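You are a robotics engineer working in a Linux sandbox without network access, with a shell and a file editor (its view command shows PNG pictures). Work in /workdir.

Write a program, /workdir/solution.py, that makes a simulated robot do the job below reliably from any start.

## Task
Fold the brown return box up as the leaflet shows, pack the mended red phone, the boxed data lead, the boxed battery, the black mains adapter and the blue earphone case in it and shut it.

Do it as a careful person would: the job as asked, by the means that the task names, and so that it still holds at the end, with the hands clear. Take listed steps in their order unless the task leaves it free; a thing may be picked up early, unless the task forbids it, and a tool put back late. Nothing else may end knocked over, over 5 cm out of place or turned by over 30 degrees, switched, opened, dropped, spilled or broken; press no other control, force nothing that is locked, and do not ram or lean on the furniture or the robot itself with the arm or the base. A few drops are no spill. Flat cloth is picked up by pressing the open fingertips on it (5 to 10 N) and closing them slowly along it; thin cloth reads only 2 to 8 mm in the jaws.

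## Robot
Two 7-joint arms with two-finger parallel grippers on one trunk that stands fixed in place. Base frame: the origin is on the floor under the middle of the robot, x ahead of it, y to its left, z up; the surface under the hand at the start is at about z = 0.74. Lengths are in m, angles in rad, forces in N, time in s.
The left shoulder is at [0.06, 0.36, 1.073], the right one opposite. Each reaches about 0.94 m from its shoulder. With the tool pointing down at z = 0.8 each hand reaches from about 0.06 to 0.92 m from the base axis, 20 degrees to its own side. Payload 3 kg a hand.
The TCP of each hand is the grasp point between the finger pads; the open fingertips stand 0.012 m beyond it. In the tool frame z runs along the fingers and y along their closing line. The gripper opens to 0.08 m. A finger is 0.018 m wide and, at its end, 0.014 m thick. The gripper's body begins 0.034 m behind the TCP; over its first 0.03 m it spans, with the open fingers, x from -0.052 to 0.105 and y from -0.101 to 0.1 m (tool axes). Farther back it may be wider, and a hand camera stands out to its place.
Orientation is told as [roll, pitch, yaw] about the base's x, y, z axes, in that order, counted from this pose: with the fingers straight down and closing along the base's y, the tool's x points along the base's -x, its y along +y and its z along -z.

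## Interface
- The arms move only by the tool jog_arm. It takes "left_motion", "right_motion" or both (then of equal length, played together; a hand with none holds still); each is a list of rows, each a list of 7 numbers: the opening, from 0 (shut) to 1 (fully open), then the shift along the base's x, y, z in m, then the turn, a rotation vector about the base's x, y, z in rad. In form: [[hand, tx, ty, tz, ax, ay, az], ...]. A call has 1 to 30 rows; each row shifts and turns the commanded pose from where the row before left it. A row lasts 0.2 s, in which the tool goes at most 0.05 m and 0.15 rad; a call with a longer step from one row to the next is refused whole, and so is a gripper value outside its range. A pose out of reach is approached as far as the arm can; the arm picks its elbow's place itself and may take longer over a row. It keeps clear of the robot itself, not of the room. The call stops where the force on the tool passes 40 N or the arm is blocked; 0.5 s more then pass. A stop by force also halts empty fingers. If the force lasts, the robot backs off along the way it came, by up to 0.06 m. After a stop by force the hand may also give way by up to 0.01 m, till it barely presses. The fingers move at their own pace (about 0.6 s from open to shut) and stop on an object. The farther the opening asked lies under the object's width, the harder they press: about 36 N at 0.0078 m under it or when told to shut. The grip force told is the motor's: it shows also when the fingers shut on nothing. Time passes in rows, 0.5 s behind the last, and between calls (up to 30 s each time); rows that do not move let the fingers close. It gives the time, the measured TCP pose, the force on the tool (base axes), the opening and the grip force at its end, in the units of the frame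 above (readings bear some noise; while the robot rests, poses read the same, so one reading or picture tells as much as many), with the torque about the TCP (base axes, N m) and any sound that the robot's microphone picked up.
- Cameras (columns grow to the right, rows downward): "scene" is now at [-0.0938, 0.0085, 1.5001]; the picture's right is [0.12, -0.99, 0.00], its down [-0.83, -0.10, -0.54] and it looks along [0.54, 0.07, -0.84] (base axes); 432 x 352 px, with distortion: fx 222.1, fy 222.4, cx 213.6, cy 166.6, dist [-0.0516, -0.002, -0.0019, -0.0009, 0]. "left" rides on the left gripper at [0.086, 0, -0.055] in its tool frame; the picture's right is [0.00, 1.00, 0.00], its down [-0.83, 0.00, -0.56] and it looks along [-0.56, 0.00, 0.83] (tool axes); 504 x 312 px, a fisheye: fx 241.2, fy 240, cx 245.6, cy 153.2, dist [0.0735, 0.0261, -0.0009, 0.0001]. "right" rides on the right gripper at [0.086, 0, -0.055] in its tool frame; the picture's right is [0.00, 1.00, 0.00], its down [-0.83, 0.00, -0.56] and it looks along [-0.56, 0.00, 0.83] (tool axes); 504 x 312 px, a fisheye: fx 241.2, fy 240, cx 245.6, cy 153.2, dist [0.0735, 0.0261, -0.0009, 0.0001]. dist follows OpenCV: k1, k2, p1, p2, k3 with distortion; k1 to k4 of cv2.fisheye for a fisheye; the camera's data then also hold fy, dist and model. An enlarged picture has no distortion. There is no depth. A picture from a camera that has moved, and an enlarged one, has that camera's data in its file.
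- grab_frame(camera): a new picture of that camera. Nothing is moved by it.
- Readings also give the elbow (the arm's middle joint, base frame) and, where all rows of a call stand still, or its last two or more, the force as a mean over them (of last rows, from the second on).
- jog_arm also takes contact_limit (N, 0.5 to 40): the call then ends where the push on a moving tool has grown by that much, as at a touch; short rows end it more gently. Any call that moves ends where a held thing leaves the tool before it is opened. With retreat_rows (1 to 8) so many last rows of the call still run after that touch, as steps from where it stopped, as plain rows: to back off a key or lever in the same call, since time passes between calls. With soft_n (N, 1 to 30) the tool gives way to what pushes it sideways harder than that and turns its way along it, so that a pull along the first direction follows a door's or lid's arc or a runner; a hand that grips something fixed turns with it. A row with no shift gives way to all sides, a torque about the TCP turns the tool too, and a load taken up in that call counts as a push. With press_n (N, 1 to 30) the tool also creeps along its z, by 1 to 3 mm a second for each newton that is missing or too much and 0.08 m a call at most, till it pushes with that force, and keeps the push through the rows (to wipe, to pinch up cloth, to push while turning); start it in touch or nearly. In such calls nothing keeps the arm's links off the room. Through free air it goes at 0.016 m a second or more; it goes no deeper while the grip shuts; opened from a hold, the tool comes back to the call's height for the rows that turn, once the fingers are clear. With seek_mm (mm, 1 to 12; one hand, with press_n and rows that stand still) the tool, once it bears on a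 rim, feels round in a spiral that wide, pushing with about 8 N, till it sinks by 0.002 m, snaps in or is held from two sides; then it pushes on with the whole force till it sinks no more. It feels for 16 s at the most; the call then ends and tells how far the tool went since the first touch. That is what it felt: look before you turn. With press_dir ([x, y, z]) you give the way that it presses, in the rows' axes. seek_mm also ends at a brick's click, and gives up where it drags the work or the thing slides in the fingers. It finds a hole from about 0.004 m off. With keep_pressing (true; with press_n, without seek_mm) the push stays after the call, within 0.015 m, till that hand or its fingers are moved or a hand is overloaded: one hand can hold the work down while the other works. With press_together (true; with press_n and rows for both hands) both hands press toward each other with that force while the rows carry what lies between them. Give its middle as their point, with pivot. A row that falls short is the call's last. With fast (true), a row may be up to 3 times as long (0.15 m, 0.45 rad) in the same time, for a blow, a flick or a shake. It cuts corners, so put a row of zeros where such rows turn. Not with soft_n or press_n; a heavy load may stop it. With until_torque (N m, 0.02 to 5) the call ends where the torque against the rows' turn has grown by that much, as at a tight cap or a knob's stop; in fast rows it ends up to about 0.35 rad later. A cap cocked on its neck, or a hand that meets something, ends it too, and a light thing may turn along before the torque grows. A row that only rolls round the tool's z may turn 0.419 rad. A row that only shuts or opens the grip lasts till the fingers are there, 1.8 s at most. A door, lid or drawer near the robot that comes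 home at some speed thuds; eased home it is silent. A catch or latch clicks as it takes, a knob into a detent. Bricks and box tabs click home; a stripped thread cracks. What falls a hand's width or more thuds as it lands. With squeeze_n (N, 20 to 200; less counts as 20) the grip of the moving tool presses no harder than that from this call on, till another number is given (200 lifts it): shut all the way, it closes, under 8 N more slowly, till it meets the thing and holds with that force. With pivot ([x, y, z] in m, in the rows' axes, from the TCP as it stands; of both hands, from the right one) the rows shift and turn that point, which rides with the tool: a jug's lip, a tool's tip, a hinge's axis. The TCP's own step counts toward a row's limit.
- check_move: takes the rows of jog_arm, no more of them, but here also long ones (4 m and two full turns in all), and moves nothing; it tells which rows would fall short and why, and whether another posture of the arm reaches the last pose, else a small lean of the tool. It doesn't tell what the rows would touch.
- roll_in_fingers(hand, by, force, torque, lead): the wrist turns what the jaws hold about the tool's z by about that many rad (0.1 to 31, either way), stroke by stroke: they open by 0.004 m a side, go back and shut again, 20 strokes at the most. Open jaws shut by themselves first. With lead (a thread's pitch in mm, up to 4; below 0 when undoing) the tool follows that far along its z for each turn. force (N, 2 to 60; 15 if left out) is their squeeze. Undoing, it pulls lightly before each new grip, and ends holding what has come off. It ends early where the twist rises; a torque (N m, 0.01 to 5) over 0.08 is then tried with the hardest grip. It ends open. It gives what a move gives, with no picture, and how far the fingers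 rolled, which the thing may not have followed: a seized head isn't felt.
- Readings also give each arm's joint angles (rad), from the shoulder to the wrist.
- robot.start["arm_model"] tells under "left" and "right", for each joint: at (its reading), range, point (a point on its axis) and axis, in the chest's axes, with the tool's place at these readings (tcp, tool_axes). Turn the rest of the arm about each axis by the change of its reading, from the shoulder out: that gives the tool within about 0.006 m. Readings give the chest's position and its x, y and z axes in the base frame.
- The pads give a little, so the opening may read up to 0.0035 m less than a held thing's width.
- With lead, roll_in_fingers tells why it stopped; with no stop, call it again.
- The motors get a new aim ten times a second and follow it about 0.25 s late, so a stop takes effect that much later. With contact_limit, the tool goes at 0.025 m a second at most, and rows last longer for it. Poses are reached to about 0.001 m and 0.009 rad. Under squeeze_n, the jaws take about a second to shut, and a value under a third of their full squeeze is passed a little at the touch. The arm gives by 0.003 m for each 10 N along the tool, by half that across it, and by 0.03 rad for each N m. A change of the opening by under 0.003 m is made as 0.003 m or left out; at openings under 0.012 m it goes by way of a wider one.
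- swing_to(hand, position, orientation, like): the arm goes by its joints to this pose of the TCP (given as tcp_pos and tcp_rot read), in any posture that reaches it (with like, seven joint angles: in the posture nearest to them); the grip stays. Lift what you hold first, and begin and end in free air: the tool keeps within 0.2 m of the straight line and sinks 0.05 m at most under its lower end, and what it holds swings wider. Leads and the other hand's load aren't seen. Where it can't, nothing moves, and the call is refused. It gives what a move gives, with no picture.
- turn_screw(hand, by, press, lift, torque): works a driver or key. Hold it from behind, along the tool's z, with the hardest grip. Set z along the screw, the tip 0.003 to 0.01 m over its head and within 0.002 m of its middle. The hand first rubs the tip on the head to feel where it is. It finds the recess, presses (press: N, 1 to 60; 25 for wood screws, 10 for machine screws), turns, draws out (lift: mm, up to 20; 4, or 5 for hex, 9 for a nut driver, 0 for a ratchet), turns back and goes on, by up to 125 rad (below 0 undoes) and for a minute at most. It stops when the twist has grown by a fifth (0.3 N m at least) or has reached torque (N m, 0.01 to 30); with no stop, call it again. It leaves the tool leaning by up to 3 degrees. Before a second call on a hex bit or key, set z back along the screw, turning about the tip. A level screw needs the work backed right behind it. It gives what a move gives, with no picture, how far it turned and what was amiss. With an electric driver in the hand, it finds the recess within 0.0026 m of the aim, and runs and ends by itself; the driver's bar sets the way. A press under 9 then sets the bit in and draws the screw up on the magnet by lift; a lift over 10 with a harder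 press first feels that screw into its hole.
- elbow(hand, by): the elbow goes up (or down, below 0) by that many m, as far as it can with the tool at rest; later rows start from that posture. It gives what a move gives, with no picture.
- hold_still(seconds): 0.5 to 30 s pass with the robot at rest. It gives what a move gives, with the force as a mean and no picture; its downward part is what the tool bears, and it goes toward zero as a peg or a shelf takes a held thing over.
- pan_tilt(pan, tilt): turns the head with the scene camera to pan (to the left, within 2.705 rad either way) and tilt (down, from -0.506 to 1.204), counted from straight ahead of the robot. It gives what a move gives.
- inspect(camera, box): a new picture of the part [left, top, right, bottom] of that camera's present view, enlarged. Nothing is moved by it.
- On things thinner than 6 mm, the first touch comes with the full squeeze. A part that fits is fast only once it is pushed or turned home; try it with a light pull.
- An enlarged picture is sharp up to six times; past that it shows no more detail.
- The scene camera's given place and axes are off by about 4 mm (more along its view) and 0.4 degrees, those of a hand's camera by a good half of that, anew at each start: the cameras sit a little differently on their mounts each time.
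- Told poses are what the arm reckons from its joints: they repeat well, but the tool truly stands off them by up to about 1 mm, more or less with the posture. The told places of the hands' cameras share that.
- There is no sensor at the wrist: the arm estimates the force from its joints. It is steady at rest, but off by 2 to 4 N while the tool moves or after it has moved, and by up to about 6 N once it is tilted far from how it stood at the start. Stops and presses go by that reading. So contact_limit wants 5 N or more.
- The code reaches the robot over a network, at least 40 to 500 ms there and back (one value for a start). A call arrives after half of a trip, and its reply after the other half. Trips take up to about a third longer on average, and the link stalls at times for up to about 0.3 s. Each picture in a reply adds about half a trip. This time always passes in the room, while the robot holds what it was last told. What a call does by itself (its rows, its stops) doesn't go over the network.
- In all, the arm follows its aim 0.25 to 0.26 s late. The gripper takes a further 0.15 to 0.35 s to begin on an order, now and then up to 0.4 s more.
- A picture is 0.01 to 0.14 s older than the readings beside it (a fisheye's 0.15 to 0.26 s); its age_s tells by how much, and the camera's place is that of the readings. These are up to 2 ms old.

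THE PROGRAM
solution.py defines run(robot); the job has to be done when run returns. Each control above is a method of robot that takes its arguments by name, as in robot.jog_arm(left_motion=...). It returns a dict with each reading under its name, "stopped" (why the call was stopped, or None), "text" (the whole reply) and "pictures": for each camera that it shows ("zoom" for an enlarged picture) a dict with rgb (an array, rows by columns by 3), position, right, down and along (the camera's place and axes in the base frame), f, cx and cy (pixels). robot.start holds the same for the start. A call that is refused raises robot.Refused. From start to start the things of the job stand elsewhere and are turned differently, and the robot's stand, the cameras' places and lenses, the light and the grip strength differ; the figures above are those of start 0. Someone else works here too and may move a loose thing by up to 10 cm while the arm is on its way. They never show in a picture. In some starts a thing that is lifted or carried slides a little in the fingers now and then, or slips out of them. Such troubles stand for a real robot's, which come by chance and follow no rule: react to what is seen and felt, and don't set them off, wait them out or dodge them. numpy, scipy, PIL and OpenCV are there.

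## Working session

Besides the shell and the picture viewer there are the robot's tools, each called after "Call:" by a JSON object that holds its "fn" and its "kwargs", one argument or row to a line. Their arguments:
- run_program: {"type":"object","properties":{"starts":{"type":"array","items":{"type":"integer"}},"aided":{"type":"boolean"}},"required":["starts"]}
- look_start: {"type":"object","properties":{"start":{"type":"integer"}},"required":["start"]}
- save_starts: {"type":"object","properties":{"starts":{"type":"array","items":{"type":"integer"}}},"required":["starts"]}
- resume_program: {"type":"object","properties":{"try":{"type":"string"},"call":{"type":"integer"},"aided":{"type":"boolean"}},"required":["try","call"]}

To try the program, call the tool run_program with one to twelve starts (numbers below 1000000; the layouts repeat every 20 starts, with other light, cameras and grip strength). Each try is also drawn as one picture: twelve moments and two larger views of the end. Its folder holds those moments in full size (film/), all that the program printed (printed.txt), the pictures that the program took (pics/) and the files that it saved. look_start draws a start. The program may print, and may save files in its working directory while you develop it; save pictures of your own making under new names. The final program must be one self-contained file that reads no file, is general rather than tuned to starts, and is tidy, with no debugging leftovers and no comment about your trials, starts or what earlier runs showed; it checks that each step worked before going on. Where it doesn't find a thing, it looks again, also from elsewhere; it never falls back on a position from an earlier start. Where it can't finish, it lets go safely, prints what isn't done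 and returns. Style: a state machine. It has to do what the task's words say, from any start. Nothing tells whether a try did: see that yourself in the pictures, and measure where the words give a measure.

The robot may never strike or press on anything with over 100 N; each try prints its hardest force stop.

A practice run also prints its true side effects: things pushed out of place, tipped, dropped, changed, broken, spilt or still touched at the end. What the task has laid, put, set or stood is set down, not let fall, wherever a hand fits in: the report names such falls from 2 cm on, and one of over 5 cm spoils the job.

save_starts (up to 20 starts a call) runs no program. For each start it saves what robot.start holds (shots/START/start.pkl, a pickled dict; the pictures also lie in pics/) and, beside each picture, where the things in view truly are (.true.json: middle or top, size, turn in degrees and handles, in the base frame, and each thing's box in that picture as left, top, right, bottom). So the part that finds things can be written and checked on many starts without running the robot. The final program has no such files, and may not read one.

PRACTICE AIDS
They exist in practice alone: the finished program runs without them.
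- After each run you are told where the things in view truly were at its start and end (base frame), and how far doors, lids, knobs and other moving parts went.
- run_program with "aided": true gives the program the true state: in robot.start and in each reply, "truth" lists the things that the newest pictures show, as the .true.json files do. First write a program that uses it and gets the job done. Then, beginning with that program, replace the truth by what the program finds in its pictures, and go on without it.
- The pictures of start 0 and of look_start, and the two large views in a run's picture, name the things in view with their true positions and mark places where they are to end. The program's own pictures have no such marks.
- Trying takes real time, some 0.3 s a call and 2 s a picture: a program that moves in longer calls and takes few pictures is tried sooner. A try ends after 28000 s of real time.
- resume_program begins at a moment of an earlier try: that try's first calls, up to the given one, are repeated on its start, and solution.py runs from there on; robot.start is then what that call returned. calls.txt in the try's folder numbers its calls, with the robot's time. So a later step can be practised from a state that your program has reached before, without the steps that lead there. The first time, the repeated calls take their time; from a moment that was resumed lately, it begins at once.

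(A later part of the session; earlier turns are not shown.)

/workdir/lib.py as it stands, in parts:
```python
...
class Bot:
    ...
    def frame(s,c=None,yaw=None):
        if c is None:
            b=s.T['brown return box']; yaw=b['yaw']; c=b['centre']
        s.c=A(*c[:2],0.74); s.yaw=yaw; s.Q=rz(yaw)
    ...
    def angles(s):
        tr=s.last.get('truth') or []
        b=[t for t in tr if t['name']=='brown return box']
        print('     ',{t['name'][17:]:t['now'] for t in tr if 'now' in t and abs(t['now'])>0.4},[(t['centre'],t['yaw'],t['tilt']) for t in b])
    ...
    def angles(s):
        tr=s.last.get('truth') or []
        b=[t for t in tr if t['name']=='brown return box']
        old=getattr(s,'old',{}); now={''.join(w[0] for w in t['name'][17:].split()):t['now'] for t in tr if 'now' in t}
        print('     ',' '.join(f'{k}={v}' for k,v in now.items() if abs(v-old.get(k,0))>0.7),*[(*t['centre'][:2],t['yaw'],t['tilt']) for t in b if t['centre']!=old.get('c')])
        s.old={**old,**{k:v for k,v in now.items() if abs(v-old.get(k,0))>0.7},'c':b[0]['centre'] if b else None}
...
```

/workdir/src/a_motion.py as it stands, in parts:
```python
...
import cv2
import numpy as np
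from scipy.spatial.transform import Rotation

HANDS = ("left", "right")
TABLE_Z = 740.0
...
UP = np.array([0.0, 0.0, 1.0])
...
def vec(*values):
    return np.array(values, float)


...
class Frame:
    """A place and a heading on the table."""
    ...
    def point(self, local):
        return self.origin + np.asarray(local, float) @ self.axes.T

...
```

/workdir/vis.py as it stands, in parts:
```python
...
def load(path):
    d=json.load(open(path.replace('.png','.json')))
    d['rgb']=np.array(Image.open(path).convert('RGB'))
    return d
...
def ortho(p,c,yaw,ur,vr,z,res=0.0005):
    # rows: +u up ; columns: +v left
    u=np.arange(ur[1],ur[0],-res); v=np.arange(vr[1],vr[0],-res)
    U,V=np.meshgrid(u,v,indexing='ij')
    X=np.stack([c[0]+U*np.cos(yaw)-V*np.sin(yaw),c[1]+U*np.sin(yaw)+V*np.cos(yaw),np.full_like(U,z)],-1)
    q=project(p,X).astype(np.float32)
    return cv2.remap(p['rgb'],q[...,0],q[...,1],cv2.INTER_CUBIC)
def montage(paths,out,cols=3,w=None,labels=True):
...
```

Call:
{"fn": "run_program", "kwargs": {
  "starts": [2,7],
  "aided": true
}}

```text
start 2: the program ran to its end; ended at 42 s after 23 calls; force stops 0; side effects: none; picture: runs/050_start2/film.png
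truly, at the start (base frame, m): brown return box middle [0.523, 0.264, 0.741], turned -9.0 degrees; mended red phone middle [0.376, -0.093, 0.752], turned -90.0 degrees; brown return box inside top [0.523, 0.265, 0.743], turned -9.0 degrees; boxed data lead middle [0.451, -0.075, 0.752], turned -90.0 degrees; boxed battery middle [0.525, -0.113, 0.752], turned -90.0 degrees; black mains adapter middle [0.596, -0.069, 0.754], turned -90.0 degrees; blue earphone case middle [0.646, -0.131, 0.753], turned -90.0 degrees; brown return box left side middle [0.382, 0.287, 0.741], turned to 0.0 degrees (shut 90.0, open 0.0); brown return box front wall middle [0.503, 0.143, 0.741], turned to -0.0 degrees (shut 90.0, open 0.0); brown return box back wall middle [0.543, 0.384, 0.741], turned to -0.0 degrees (shut 90.0, open 0.0); brown return box left front ear middle [0.363, 0.171, 0.741], turned to -0.0 degrees (shut 90.0, open 0.0); brown return box left back ear middle [0.402, 0.403, 0.741], turned to 0.0 degrees (shut 90.0, open 0.0); brown return box wall top middle [0.497, 0.11, 0.741], turned to -0.0 degrees (shut 90.0, open 0.0); white charging lead middle [0.617, -0.21, 0.742]; grey goods tray middle [0.508, -0.093, 0.744], turned -90.0 degrees; brown return box inner wall middle [0.491, 0.077, 0.741], turned to -0.0 degrees (shut 90.0, open 0.0)
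truly, at the end (base frame, m): brown return box middle [0.523, 0.264, 0.741], turned -9.0 degrees; mended red phone middle [0.376, -0.093, 0.752], turned -90.0 degrees; brown return box inside top [0.523, 0.265, 0.743], turned -9.0 degrees; boxed data lead middle [0.451, -0.075, 0.752], turned -90.0 degrees; boxed battery middle [0.525, -0.113, 0.752], turned -90.0 degrees; black mains adapter middle [0.596, -0.069, 0.754], turned -90.0 degrees; blue earphone case middle [0.646, -0.131, 0.753], turned -90.0 degrees; brown return box left lid wing middle [0.434, 0.525, 0.741], turned to 0.0 degrees (shut 90.0, open 0.0); brown return box lid middle [0.562, 0.5, 0.741], turned to 0.0 degrees (shut 90.0, open 0.0); brown return box left back ear middle [0.402, 0.403, 0.741], turned to 0.0 degrees (shut 90.0, open 0.0); white charging lead middle [0.617, -0.458, 0.742]; brown return box lid flap middle [0.581, 0.611, 0.741], turned to -0.0 degrees (shut 90.0, open 0.0); black charging lead middle [0.617, -0.334, 0.742]; brown return box back wall middle [0.543, 0.384, 0.741], turned to -0.0 degrees (shut 90.0, open 0.0); small flat plug middle [0.716, -0.432, 0.744], turned -90.0 degrees; wide plug middle [0.717, -0.484, 0.744], turned -90.0 degrees
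truly, parts that move: brown return box left side turns from 90 (shut) to 0 (open) degrees: 0 at the start, 0 to 0 on the way, 0 at the end; brown return box front wall turns from 90 (shut) to 0 (open) degrees: -0 at the start, -0 to -0 on the way, -0 at the end; brown return box back wall turns from 90 (shut) to 0 (open) degrees: -0 at the start, -0 to -0 on the way, -0 at the end; brown return box left front ear turns from 90 (shut) to 0 (open) degrees: -0 at the start, -0 to -0 on the way, -0 at the end; brown return box left back ear turns from 90 (shut) to 0 (open) degrees: 0 at the start, 0 to 0 on the way, 0 at the end; brown return box wall top turns from 90 (shut) to 0 (open) degrees: -0 at the start, -0 to -0 on the way, -0 at the end; brown return box inner wall turns from 90 (shut) to 0 (open) degrees: -0 at the start, -0 to -0 on the way, -0 at the end; brown return box left lid wing turns from 90 (shut) to 0 (open) degrees: 0 at the start, 0 to 0 on the way, 0 at the end
[[-0.044, -0.367, -0.461, 2.59, -0.201, 0.894, -1.136], [0.073, -0.387, -0.276, 2.63, -0.131, 0.892, -0.887]]
left 180 [0.523, 0.264, 0.741] [0.084, -0.045, -0.087, 2.276, -0.005, 1.15, 0.002]
left 0 [0.523, 0.264, 0.741] [0.26, -0.152, -0.269, 2.513, -0.079, 0.534, -3.087]
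[-0.25, -0.347, -0.26, 2.597, -0.11, 0.881, -1.215]
right 180 [0.523, 0.264, 0.741] [0.583, 0.585, 0.337, 1.428, 0.003, 1.312, 0.88]
right 0 [0.523, 0.264, 0.741] [0.314, 0.56, 0.686, 1.639, -0.651, 0.988, -1.901]
[-0.332, -0.382, 0.127, 2.639, 0.068, 0.88, -1.044]

start 7: the program ran to its end; ended at 42 s after 23 calls; force stops 0; side effects: none; picture: runs/050_start7/film.png
truly, at the start (base frame, m): brown return box middle [0.582, 0.201, 0.741], turned 33.0 degrees; mended red phone middle [0.476, -0.143, 0.752], turned -90.0 degrees; brown return box inside top [0.581, 0.203, 0.743], turned 33.0 degrees; boxed data lead middle [0.551, -0.125, 0.752], turned -90.0 degrees; boxed battery middle [0.625, -0.163, 0.752], turned -90.0 degrees; black mains adapter middle [0.696, -0.119, 0.754], turned -90.0 degrees; blue earphone case middle [0.746, -0.181, 0.753], turned -90.0 degrees; brown return box right side middle [0.702, 0.278, 0.741], turned to -0.0 degrees (shut 90.0, open 0.0); brown return box front wall middle [0.649, 0.098, 0.741], turned to -0.0 degrees (shut 90.0, open 0.0); brown return box right front ear middle [0.765, 0.179, 0.741], turned to -0.0 degrees (shut 90.0, open 0.0); brown return box wall top middle [0.667, 0.07, 0.741], turned to -0.0 degrees (shut 90.0, open 0.0); brown return box back wall middle [0.516, 0.304, 0.741], turned to -0.0 degrees (shut 90.0, open 0.0); brown return box right back ear middle [0.638, 0.377, 0.741], turned to 0.0 degrees (shut 90.0, open 0.0); brown return box inner wall middle [0.685, 0.042, 0.741], turned to -0.0 degrees (shut 90.0, open 0.0); brown return box left side middle [0.463, 0.124, 0.741], turned to 0.0 degrees (shut 90.0, open 0.0); brown return box left front ear middle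 [0.527, 0.025, 0.741], turned to -0.0 degrees (shut 90.0, open 0.0)
truly, at the end (base frame, m): brown return box middle [0.582, 0.201, 0.741], turned 33.0 degrees; mended red phone middle [0.476, -0.143, 0.752], turned -90.0 degrees; brown return box inside top [0.581, 0.203, 0.743], turned 33.0 degrees; boxed data lead middle [0.551, -0.125, 0.752], turned -90.0 degrees; boxed battery middle [0.625, -0.163, 0.752], turned -90.0 degrees; black mains adapter middle [0.696, -0.119, 0.754], turned -90.0 degrees; blue earphone case middle [0.746, -0.181, 0.753], turned -90.0 degrees; brown return box lid flap middle [0.392, 0.497, 0.741], turned to 0.0 degrees (shut 90.0, open 0.0); brown return box lid middle [0.453, 0.402, 0.741], turned to -0.0 degrees (shut 90.0, open 0.0); brown return box right lid wing middle [0.56, 0.476, 0.741], turned to 0.0 degrees (shut 90.0, open 0.0); brown return box left lid wing middle [0.34, 0.334, 0.741], turned to 0.0 degrees (shut 90.0, open 0.0); black charging lead middle [0.717, -0.384, 0.742]; white charging lead middle [0.717, -0.508, 0.742]; brown return box back wall middle [0.516, 0.304, 0.741], turned to -0.0 degrees (shut 90.0, open 0.0); brown return box right back ear middle [0.638, 0.377, 0.741], turned to 0.0 degrees (shut 90.0, open 0.0); white charging lead middle [0.717, -0.26, 0.742]
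truly, parts that move: brown return box right side turns from 90 (shut) to 0 (open) degrees: -0 at the start, -0 to -0 on the way, -0 at the end; brown return box front wall turns from 90 (shut) to 0 (open) degrees: -0 at the start, -0 to -0 on the way, -0 at the end; brown return box right front ear turns from 90 (shut) to 0 (open) degrees: -0 at the start, -0 to -0 on the way, -0 at the end; brown return box wall top turns from 90 (shut) to 0 (open) degrees: -0 at the start, -0 to -0 on the way, -0 at the end; brown return box back wall turns from 90 (shut) to 0 (open) degrees: -0 at the start, -0 to -0 on the way, -0 at the end; brown return box right back ear turns from 90 (shut) to 0 (open) degrees: 0 at the start, 0 to 0 on the way, 0 at the end; brown return box inner wall turns from 90 (shut) to 0 (open) degrees: -0 at the start, -0 to -0 on the way, -0 at the end; brown return box left side turns from 90 (shut) to 0 (open) degrees: 0 at the start, 0 to 0 on the way, 0 at the end
[[-0.129, -0.354, -0.377, 2.592, -0.168, 0.89, -1.166], [0.007, -0.384, -0.208, 2.634, -0.101, 0.888, -0.906]]
left 180 [0.582, 0.201, 0.741] [0.056, -0.061, 0.098, 2.295, 0.045, 1.145, 0.127]
left 0 [0.582, 0.201, 0.741] [0.25, -0.164, -0.094, 2.534, -0.099, 0.529, -2.909]
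[-0.312, -0.344, -0.199, 2.595, -0.084, 0.885, -1.232]
right 180 [0.582, 0.201, 0.741] [0.538, 0.862, 0.241, 0.937, -0.021, 1.541, 0.717]
right 0 [0.582, 0.201, 0.741] [0.295, 0.733, 0.583, 1.335, -0.628, 1.054, -2.138]
[-0.328, -0.379, 0.126, 2.635, 0.066, 0.885, -1.04]
```

```bash
cd /workdir && ls runs/050_start2 && python3 - <<'E'
import pickle
from vis import montage
L=pickle.load(open('runs/050_start2/log.pkl','rb'))
print([(t,k,p['rgb'].shape,p.get('model')) for t,k,p,_ in L]); print({k:v for k,v in L[5][2].items() if k!='rgb'})
montage([p['rgb'] for t,k,p,_ in L if t!='start'][:9],'v/m.png',3)
E
```

```text
calls.txt
film
film.png
log.pkl
pics
printed.txt
solution.py
[('start', 'scene', (352, 432, 3), 'radial'), ('start', 'right', (312, 504, 3), 'fisheye'), ('start', 'left', (312, 504, 3), 'fisheye'), ('scene', 'scene', (352, 432, 3), 'radial'), ('bench', 'zoom', (349, 432, 3), None), ('blank', 'zoom', (349, 432, 3), None), ('left180', 'left', (312, 504, 3), 'fisheye'), ('left0', 'left', (312, 504, 3), 'fisheye'), ('right180', 'right', (312, 504, 3), 'fisheye'), ('right0', 'right', (312, 504, 3), 'fisheye'), ('tray', 'zoom', (349, 432, 3), None), ('tray', 'right', (312, 504, 3), 'fisheye'), ('blank', 'zoom', (349, 432, 3), None)]
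{'position': array([-0.0908,  0.0137,  1.5047]), 'right': array([ 0.1845, -0.9828,  0.    ]), 'down': array([-0.7886, -0.148 , -0.5968]), 'along': array([ 0.5866,  0.1101, -0.8024]), 'f': 522.4, 'cx': 328.4, 'cy': 221.1, 'age_s': 0.108}
```

View /workdir/v/m.png

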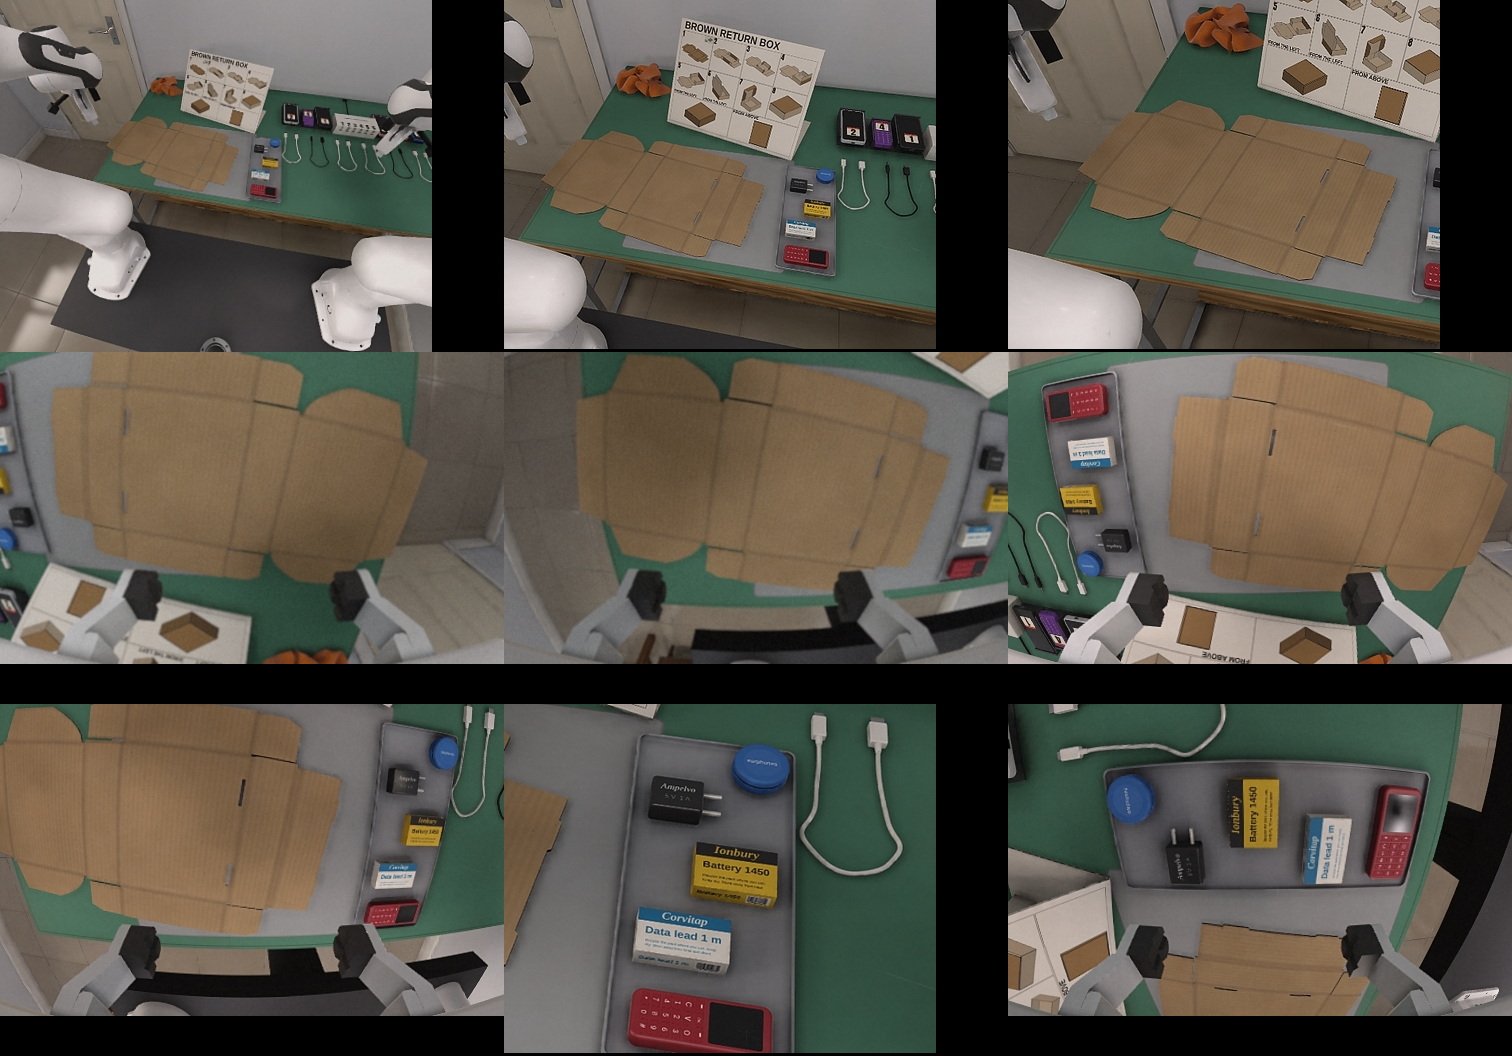

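```bash
cd /workdir && python3 - <<'E'
import json,glob,pickle,numpy as np,cv2
from vis import *
np.set_printoptions(precision=2,suppress=True,linewidth=200)
for s in range(20):
    T={}
    for f in glob.glob(f'shots/{s}/**/*.true.json',recursive=True):
        t=json.load(open(f))
        for x in (t if isinstance(t,list) else t['things']): T[x['name']]=x
    p=pickle.load(open(f'shots/{s}/start.pkl','rb'))['pictures']['scene']
    b=T['brown return box']; ph=T.get('mended red phone',{'centre':[0,0,0]})['centre']
    o=ortho(p,b['centre'],np.radians(b['yaw']),(-.09,.09),(-.2,.35),0.742,0.005).reshape(-1,3).astype(float)
    def st(o):
        c=np.c_[(o[:,0]-o[:,2]),(o[:,0]-o[:,1])]/o.sum(1)[:,None]
        return np.median(o,0).round(),np.percentile(c,10,0),np.percentile(c,90,0)
    g=ortho(p,ph,0,(-.03,.1),(-.3,-.15),0.74,0.005).reshape(-1,3).astype(float)
    m=ortho(p,ph,0,(0.0,.2),(0.075,.09),0.74,0.005).reshape(-1,3).astype(float)
    print(s,'card',*st(o),'| green',*st(g)[:2],'| mat',*st(m)[:2])
E
```

```text
0 card [111.  95.  72.] [0.14 0.05] [0.15 0.06] | green [39. 70. 58.] [-0.12 -0.19] | mat [ 92.  97. 101.] [-0.04 -0.02]
1 card [100.  80.  59.] [0.16 0.08] [0.18 0.09] | green [44. 74. 62.] [-0.1  -0.17] | mat [ 96.  96. 101.] [-0.02 -0.01]
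2 card [101.  80.  56.] [0.18 0.09] [0.2 0.1] | green [49. 78. 63.] [-0.08 -0.16] | mat [106. 105. 104.] [0. 0.]
3 card [128. 100.  73.] [0.17 0.09] [0.2 0.1] | green [54. 86. 71.] [-0.08 -0.16] | mat [116. 108. 102.] [0.   0.01]
4 card [112.  96.  72.] [0.14 0.05] [0.16 0.06] | green [40. 72. 61.] [-0.13 -0.2 ] | mat [ 94. 101. 105.] [-0.04 -0.03]
5 card [208. 153. 107.] [0.19 0.1 ] [0.23 0.12] | green [ 70. 104.  85.] [-0.06 -0.14] | mat [146. 136. 134.] [0.01 0.02]
6 card [106.  93.  73.] [0.11 0.04] [0.14 0.06] | green [40. 73. 65.] [-0.15 -0.2 ] | mat [ 95. 103. 111.] [-0.06 -0.03]
7 card [184. 142.  97.] [0.2  0.09] [0.21 0.1 ] | green [62. 98. 77.] [-0.07 -0.16] | mat [167. 158. 148.] [0.04 0.02]
8 card [114. 101.  77.] [0.12 0.04] [0.14 0.05] | green [41. 77. 65.] [-0.14 -0.2 ] | mat [84. 93. 99.] [-0.07 -0.04]
9 card [124. 109.  85.] [0.12 0.04] [0.13 0.05] | green [53. 93. 82.] [-0.13 -0.19] | mat [106. 113. 119.] [-0.05 -0.03]
10 card [205. 162. 114.] [0.17 0.08] [0.2  0.09] | green [ 78. 117.  91.] [-0.07 -0.15] | mat [138. 136. 136.] [-0.01 -0.  ]
11 card [138. 116.  90.] [0.13 0.06] [0.15 0.07] | green [56. 94. 81.] [-0.11 -0.17] | mat [119. 124. 130.] [-0.03 -0.02]
12 card [176. 141. 104.] [0.16 0.08] [0.18 0.09] | green [58. 95. 83.] [-0.12 -0.17] | mat [155. 148. 148.] [0.01 0.01]
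13 card [115. 100.  78.] [0.12 0.05] [0.14 0.06] | green [46. 82. 72.] [-0.14 -0.19] | mat [ 96. 104. 113.] [-0.07 -0.03]
14 card [100.  85.  64.] [0.13 0.05] [0.16 0.06] | green [40. 72. 60.] [-0.12 -0.19] | mat [100. 108. 112.] [-0.04 -0.03]
15 card [127. 108.  81.] [0.14 0.05] [0.16 0.06] | green [ 60. 101.  85.] [-0.11 -0.18] | mat [115. 118. 118.] [-0.03 -0.02]
16 card [116.  98.  73.] [0.14 0.06] [0.17 0.07] | green [47. 81. 67.] [-0.11 -0.18] | mat [103. 108. 112.] [-0.03 -0.02]
17 card [110.  94.  71.] [0.13 0.05] [0.15 0.06] | green [50. 87. 75.] [-0.12 -0.18] | mat [104. 103.  98.] [-0.04 -0.02]
18 card [112.  92.  69.] [0.15 0.07] [0.17 0.08] | green [50. 83. 71.] [-0.11 -0.17] | mat [112. 109. 109.] [-0.02 -0.01]
19 card [144. 121.  93.] [0.14 0.06] [0.15 0.07] | green [ 60. 101.  87.] [-0.11 -0.17] | mat [124. 120. 117.] [-0.03 -0.01]
```

```bash
cd /workdir && python3 - <<'E'
s=open('src/a_motion.py').read()
s=s.replace("import numpy as np\nfrom scipy.spatial","import numpy as np\nfrom scipy.optimize import least_squares\nfrom scipy.spatial")
open('src/a_motion.py','w').write(s)
E
cat > src/b_box.py <<'E'


# ---------------------------------------------------------------- the box

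CARD = 3.0
SIDE_U, WALL_V, EAR_V, WING_U = 111.5, 91.5, 88.5, 106.5
LID_V, FLAP_V = 153.0, 325.0
WALL, WING, FLAP = 61.5, 55.0, 56.0      # from a panel's crease to its free edge
RIM = 64.0                               # height of the folded walls
SIGN = {"near": -1, "far": 1, "front": -1, "back": 1}


class Panel:
    """One panel of the flat blank, hinged on its parent."""

    def __init__(self, parent, hinge, outward, outline):
        self.parent = parent
        self.hinge = vec(*hinge, CARD / 2)
        self.axis = np.cross(vec(*outward, 0), UP)
        corners = np.array([(u, v, CARD / 2) for u, v in outline])
        if np.cross(corners, np.roll(corners, -1, 0))[:, 2].sum() < 0:
            corners = corners[::-1]
        self.corners = corners
        edges = np.roll(corners, -1, 0) - corners
        lengths = np.linalg.norm(edges, axis=1)
        self.edge_normals = np.cross(edges / lengths[:, None], UP)
        counts = np.round(lengths / 6).astype(int)
        self.points = np.concatenate([corner + np.outer((np.arange(n) + 0.5) / n, edge)
                                      for corner, edge, n in zip(corners, edges, counts)])
        self.normals = np.repeat(self.edge_normals, counts, 0)

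    def covers(self, points):
        return (points @ self.edge_normals.T < (self.corners * self.edge_normals).sum(1)).all(1)


def blank_panels():
    def strip(half, v0, v1):
        return [(-half, v0), (half, v0), (half, v1), (-half, v1)]

    panels = {
        "base": Panel(None, (0, 0), (1, 0), strip(SIDE_U, -WALL_V, WALL_V)),
        "front wall": Panel("base", (0, -WALL_V), (0, -1), strip(113, -WALL_V, -152.7)),
        "wall top": Panel("front wall", (0, -152.7), (0, -1), strip(109, -152.7, -159.5)),
        "inner wall": Panel("wall top", (0, -159.5), (0, -1), strip(109, -159.5, -220)),
        "back wall": Panel("base", (0, WALL_V), (0, 1), strip(111, WALL_V, LID_V)),
        "lid": Panel("back wall", (0, LID_V), (0, 1), strip(WING_U, LID_V, FLAP_V)),
        "flap": Panel("lid", (0, FLAP_V), (0, 1), [(-102, FLAP_V), (102, FLAP_V), (91, 381), (-91, 381)]),
    }
    wing = [(0, 161), (9, 163), (20, 170), (31, 182), (43, 199), (WING, 220), (WING, 302), (0, 322)]
    for side in ("near", "far"):
        s = SIGN[side]
        panels[f"{side} side"] = Panel("base", (s * SIDE_U, 0), (s, 0), [
            (s * u, v) for u, v in [(SIDE_U, -EAR_V), (173, -EAR_V), (173, EAR_V), (SIDE_U, EAR_V)]])
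        panels[f"{side} wing"] = Panel("lid", (s * WING_U, 0), (s, 0), [(s * (WING_U + d), v) for d, v in wing])
        for end in ("front", "back"):
            e = SIGN[end]
            panels[f"{side} {end} ear"] = Panel(f"{side} side", (0, e * EAR_V), (0, e), [
                (s * u, e * v) for u, v in [(115, EAR_V), (171, EAR_V), (171, 129), (161, 149), (115, 149)]])
    for name, panel in panels.items():
        joined = [other for key, other in panels.items() if key == panel.parent or other.parent == name]
        panel.cut = ~np.any([other.covers(panel.points + 2 * panel.normals) for other in joined], 0)
    return panels


PANELS = blank_panels()


class Box(Frame):
    """The box's place on the table and the angles of its creases."""

    def __init__(self, x, y, yaw, angles=None):
        super().__init__(x, y, yaw)
        self.angles = dict(angles or dict.fromkeys(PANELS, 0.0))

    def moved(self, x, y, yaw):
        return Box(x, y, yaw, self.angles)

    def folded(self, angles):
        return Box(self.x, self.y, self.yaw, {**self.angles, **angles})

    def placements(self):
        """For each panel, the rotation and shift that take it from the flat blank to its place."""
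        placed = {None: (self.axes, self.origin)}
        for name, panel in PANELS.items():
            rot, shift = placed[panel.parent]
            fold = cv2.Rodrigues(panel.axis * np.radians(self.angles[name]))[0]
            placed[name] = rot @ fold, shift + rot @ (panel.hinge - fold @ panel.hinge)
        del placed[None]
        return placed

    def faces(self, eye):
        """As placements, for that face of each panel which is turned to the eye."""
        return {name: (rot, shift + rot[:, 2] * np.sign((eye - shift - rot @ PANELS[name].hinge) @ rot[:, 2]) * CARD / 2)
                for name, (rot, shift) in self.placements().items()}

    def corners(self):
        return np.concatenate([PANELS[name].corners @ rot.T + shift
                               for name, (rot, shift) in self.placements().items()])
E
cat > src/c_vision.py <<'E'


# ---------------------------------------------------------------- seeing

MOUNT_SPREAD = {"scene": [4, 4, 6, 0.4, 0.4, 0.4], "left": [2, 2, 3, 0.25, 0.25, 0.25],
                "right": [2, 2, 3, 0.25, 0.25, 0.25]}
CARD_WARMTH = 0.175    # by how much (red - blue) / (red + green + blue) of card exceeds that of grey


class View:
    """A picture with its camera; `mount` is the camera's error: a shift and a turn in its own axes."""

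    def __init__(self, camera, picture, mount):
        self.camera, self.picture = camera, picture
        self.rgb = picture["rgb"].astype(np.float32)
        self.light = self.rgb.sum(2) + 3
        self.warmth = (self.rgb[..., 0] - self.rgb[..., 2]) / self.light
        self.set_mount(mount)

    def set_mount(self, mount):
        axes = np.array([self.picture[key] for key in ("right", "down", "along")], float).T
        self.eye = np.array(self.picture["position"]) * 1000 - UP * TABLE_Z + axes @ mount[:3]
        self.axes = axes @ cv2.Rodrigues(np.radians(mount[3:]))[0]

    def project(self, points):
        lens = self.picture
        x, y, z = np.moveaxis((points - self.eye) @ self.axes, -1, 0)
        if lens.get("model") == "fisheye":
            radius = np.maximum(np.hypot(x, y), 1e-9)
            angle = np.minimum(np.arctan2(radius, z), 1.5)
            scale = angle * np.polyval([*lens["dist"][::-1], 1], angle ** 2) / radius
            a, b = x * scale, y * scale
        else:
            a, b = x / z, y / z
            if lens.get("dist") is not None:
                k1, k2, p1, p2, k3 = lens["dist"]
                r2 = a * a + b * b
                gain = np.polyval([k3, k2, k1, 1], r2)
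                a, b = (a * gain + 2 * p1 * a * b + p2 * (r2 + 2 * a * a),
                        b * gain + 2 * p2 * a * b + p1 * (r2 + 2 * b * b))
        return np.stack([lens["f"] * a + lens["cx"], lens.get("fy", lens["f"]) * b + lens["cy"]], -1)

    def shows(self, pixels, margin=0):
        return ((pixels >= margin) & (pixels <= np.array(self.light.shape[::-1]) - 1 - margin)).all(-1)

    def plan(self, image, frame, half, pitch, height=0):
        """The image as a top view round the frame's origin: rows run along its u, columns along its v."""
        ticks = np.arange(-half, half + pitch / 2, pitch)
        u, v = np.meshgrid(ticks, ticks, indexing="ij")
        return sample(image, self.project(frame.point(np.stack([u, v, np.full(u.shape, height)], -1))))

    def silhouette(self, box):
        mask = np.zeros(self.light.shape, np.uint8)
        for name, (rot, shift) in box.faces(self.eye).items():
            fill(mask, self.project(PANELS[name].points @ rot.T + shift))
        return cv2.morphologyEx(mask, cv2.MORPH_CLOSE, np.ones((3, 3), np.uint8))

    def grey_level(self, box):
        """The warmth that grey has in this picture, told from the card."""
        inside = self.warmth[self.silhouette(box) > 0]
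        return np.percentile(inside, 60) - CARD_WARMTH if inside.size else 0.0

    def cardness(self, box):
        """+1 where the picture has the card's colour, -1 where it hasn't."""
        return np.clip((self.warmth - self.grey_level(box) - 0.1) / 0.04, -1, 1)


def sample(image, pixels):
    pixels = np.asarray(pixels, np.float32)
    grid = pixels if pixels.ndim == 3 else pixels[None]
    values = cv2.remap(image, grid[..., 0], grid[..., 1], cv2.INTER_LINEAR)
    return values if pixels.ndim == 3 else values[0]


def fill(mask, pixels, value=1):
    cv2.fillPoly(mask, [np.round(np.clip(pixels, -4000, 4000) * 16).astype(np.int32)], value, shift=4)


def best_match(plan, pitch, yaws, stencil):
    """Where, from the plan's middle, and at which yaw stencil(yaw) fits best: (score, u, v, yaw)."""
    best = None
    for yaw in yaws:
        scores = cv2.filter2D(plan, -1, stencil(yaw), borderType=cv2.BORDER_CONSTANT)
        scores = scores.sum(2) if scores.ndim == 3 else scores
        row, column = np.unravel_index(scores.argmax(), scores.shape)
        if best is None or scores[row, column] > best[0]:
            best = scores[row, column], (row - len(plan) // 2) * pitch, (column - len(plan) // 2) * pitch, yaw
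    return best


def contrast_stencil(mask, rim):
    """The mean inside the mask less the mean in a band of `rim` cells round it."""
    band = cv2.dilate(mask, np.ones((2 * rim + 1, 2 * rim + 1), np.uint8)) - mask
    return (mask / mask.sum() - band / band.sum()).astype(np.float32)


def search_box(view, box, reach, yaws, pitch=5):
    """A rough place of the box within `reach` of the given one."""
    cells = 430 // pitch
    plan = view.plan(np.clip(view.warmth, -0.02, 0.16), Frame(box.x, box.y), reach + 400, pitch)

    def stencil(yaw):
        mask = np.zeros((2 * cells + 1, 2 * cells + 1), np.uint8)
        for name, (rot, shift) in box.moved(box.x, box.y, yaw).placements().items():
            rays = PANELS[name].corners @ rot.T + shift - view.eye
            on_table = view.eye - rays * view.eye[2] / rays[:, 2:]
            fill(mask, (on_table - box.origin)[:, 1::-1] / pitch + cells)
        return contrast_stencil(mask, 4)

    _, dx, dy, yaw = best_match(plan, pitch, yaws, stencil)
    return box.moved(box.x + dx, box.y + dy, yaw)


class Outline:
    """The points of the box's silhouette in a view, and where the picture shows them."""

    def __init__(self, view, box, reach):
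        self.view = view
        mask = view.silhouette(box).astype(np.float32)
        self.points, normals = {}, []
        for name, (rot, shift) in box.faces(view.eye).items():
            panel = PANELS[name]
            points = panel.points @ rot.T + shift
            pixels = view.project(points)
            along = view.project(points + np.cross(UP, panel.normals) @ rot.T) - pixels
            normal = along[:, ::-1] * (1, -1) / np.linalg.norm(along, axis=1)[:, None]
            normal *= np.sign(((view.project(points + panel.normals @ rot.T) - pixels) * normal).sum(1))[:, None]
            keep = view.shows(pixels, reach + 2) & (sample(mask, pixels - 3 * normal) > 0.9)
            for distance in (2.5, 5):
                keep &= sample(mask, pixels + distance * normal) < 0.1
            self.points[name] = panel.points[keep]
            normals.append(normal[keep])
        self.normals = np.concatenate(normals)
        self.seen = self.pixels(box)
        self.found = np.zeros(len(self.seen), bool)
        if len(self.seen):
            self._find_edges(box, reach)

    def _find_edges(self, box, reach):
        view = self.view
        offsets = np.arange(-reach - 2, reach + 2.1, 0.5)
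        across = self.seen[:, None] + offsets[:, None] * self.normals[:, None]
        tint = (view.warmth - view.grey_level(box)) * view.light
        profile = cv2.GaussianBlur(sample(tint, across), (7, 1), 1.2)
        fall = profile[:, :-4] - profile[:, 4:]
        peak = (fall * (1 - 0.3 * np.abs(offsets[2:-2]) / reach))[:, 2:-2].argmax(1) + 2
        rows, near = np.arange(len(fall))[:, None], peak[:, None] + np.arange(-2, 3)
        weights = np.maximum(fall[rows, near] - 0.5 * fall[rows, peak[:, None]], 1e-6)
        self.seen = self.seen + self.normals * ((weights * offsets[near + 2]).sum(1) / weights.sum(1))[:, None]
        card = view.cardness(box)
        self.found = sample(card, self.seen - 3 * self.normals) - sample(card, self.seen + 3 * self.normals) > 0.8

    def pixels(self, box):
        return self.view.project(np.concatenate([self.points[name] @ rot.T + shift
                                                 for name, (rot, shift) in box.faces(self.view.eye).items()]))

    def errors(self, box):
        return ((self.pixels(box) - self.seen) * self.normals).sum(1)[self.found]


def fit_box(views, box, loose=(), mounts=None, reaches=(10, 5, 3)):
    """Fit the box's place, the `loose` creases and, if given, the cameras' mounts to the silhouettes.

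    Returns the box and the share of its silhouettes that the pictures bear out.
    """
    cameras = list(mounts or ())
    start = np.r_[box.x, box.y, box.yaw, [box.angles[name] for name in loose], np.zeros(6 * len(cameras))]
    spread = np.concatenate([[50, 50, 20], [3] * len(loose), *(MOUNT_SPREAD[camera] for camera in cameras)])

    def apply(values):
        for camera, mount in zip(cameras, values[3 + len(loose):].reshape(-1, 6)):
            mounts[camera] = mount
            for view in views:
                if view.camera == camera:
                    view.set_mount(mount)
        return box.moved(*values[:3]).folded(dict(zip(loose, values[3:])))

    def residuals(values):
        trial = apply(values)
        errors = np.concatenate([outline.errors(trial) for outline in outlines])
        return np.r_[0.5 * np.sign(errors) * np.sqrt(np.log1p(errors ** 2)), (values - start) / spread]

    values = start
    for reach in reaches:
        outlines = [Outline(view, apply(values), reach) for view in views]
        values = least_squares(residuals, values, x_scale=spread, max_nfev=12).x
    box = apply(values)
    borne_out = sum((np.abs(outline.errors(box)) < 1.5).sum() for outline in outlines)
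    return box, borne_out / max(1, sum(len(outline.found) for outline in outlines))


def cut_edges(view, box):
    """The pixels of those cut edges of the card that face the camera and aren't hidden."""
    placed = box.placements()
    points = np.concatenate([PANELS[name].points[PANELS[name].cut] @ rot.T + shift
                             for name, (rot, shift) in placed.items()])
    normals = np.concatenate([PANELS[name].normals[PANELS[name].cut] @ rot.T for name, (rot, _) in placed.items()])
    rays = view.eye - points
    rays /= np.linalg.norm(rays, axis=1)[:, None]
    clear = (rays * normals).sum(1) > 0.25
    for name, (rot, shift) in placed.items():
        origins, ways = (points - shift) @ rot, rays @ rot
        distance = (CARD / 2 - origins[:, 2]) / (ways[:, 2] + 1e-9)
        clear &= (distance < 4) | ~PANELS[name].covers(origins + distance[:, None] * ways)
    return view.project(points[clear])


def measure_crease(view, box, name, angles):
    """Of the given angles of one crease, that which explains the card's area and its dark cut edges best."""
    card = view.cardness(box)
    kernel = np.ones((5, 5), np.uint8)
    bright = cv2.morphologyEx(view.light, cv2.MORPH_CLOSE, kernel)
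    dark = cv2.GaussianBlur((1 - view.light / bright) * (cv2.dilate(card, kernel) > 0), (0, 0), 1)

    def score(angle):
        trial = box.folded({name: angle})
        return card[view.silhouette(trial) > 0].sum() + 150 * (sample(dark, cut_edges(view, trial)) - 0.06).sum()

    return float(max(angles, key=score))
E
cat > t_cal.py <<'E'
import sys,pickle,time,glob
exec(''.join(open(f).read() for f in ('src/a_motion.py','src/b_box.py','src/c_vision.py')))
np.set_printoptions(precision=2,suppress=True,linewidth=200)
from vis import montage
def truepose(tr):
    T={t['name'][17:]:t for t in tr}; return T
for d in sys.argv[1:]:
    L=pickle.load(open(d+'/log.pkl','rb')); t0=time.time()
    mounts={c:np.zeros(6) for c in MOUNT_SPREAD}
    V=lambda tag:[View('scene' if k=='zoom' else k,p,np.zeros(6)) for t,k,p,_ in L if t==tag][0]
    b=search_box(V('bench'),Box(520,180,0),250,range(-60,61,3)); print(b.x,b.y,b.yaw,time.time()-t0)
    views=[V(t) for t in ('blank','left180','left0','right180','right0')]
    for v in views:
        c,q=fit_box([v],b); print(v.camera,vec(c.x,c.y,c.yaw),round(q,2))
    b,q=fit_box(views,c,mounts=mounts,reaches=(10,5,3,3)); print('all',vec(b.x,b.y,b.yaw),q,mounts,time.time()-t0)
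    print([t['centre'] for t in L[0][3] if t['name']=='brown return box'])
    ims=[]
    for v in views:
        o=Outline(v,b,3); im=cv2.resize(v.picture['rgb'],None,fx=2,fy=2,interpolation=cv2.INTER_CUBIC); px=o.pixels(b); e=((px-o.seen)*o.normals).sum(1)
        for p,n,x,f in zip(px,o.normals,e,o.found):
            a=(p*2+0.5); cv2.line(im,tuple(a.round().astype(int)),tuple((a-n*x*10).round().astype(int)),(255,255,0) if f else (255,0,0),1)
        ims.append(im)
    montage([ims[0],ims[1],ims[3],ims[4]],'v/m.png',2)
E
python3 t_cal.py runs/050_start2 runs/050_start7
```

```text
525 255 -9 0.17662835121154785
scene [522.97 254.28  -9.48] 0.86
left [517.74 262.7  -10.1 ] 0.63
left [519.59 261.67  -9.93] 0.58
right [522.8  261.97  -9.32] 0.92
right [520.47 264.82  -9.36] 0.95
all [521.37 263.65  -9.34] 0.9399727148703957 {'scene': array([-0.25, -0.46, -6.01, -0.04, -0.42, -0.07]), 'left': array([-0.15,  1.08, -5.17, -0.01, -0.02, -0.26]), 'right': array([ 0.02,  0.05, -1.38,  0.13,  0.16,  0.01])} 1.6279559135437012
[[0.523, 0.264, 0.741]]
600 200 33 0.1622624397277832
scene [596.54 201.07  33.16] 0.72
left [585.07 200.87  33.22] 0.86
left [584.01 199.31  33.18] 0.79
right [578.59 202.91  32.7 ] 0.98
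right [586.14 198.99  32.79] 0.89
all [582.98 200.48  32.76] 0.9035277177825773 {'scene': array([-2.18,  1.71, -1.09, -0.53, -0.05,  0.26]), 'left': array([-0.34,  0.48, -2.82,  0.12, -0.1 ,  0.24]), 'right': array([-1.15,  2.27,  1.13, -0.17, -0.08,  0.05])} 1.768601894378662
[[0.582, 0.201, 0.741]]
```

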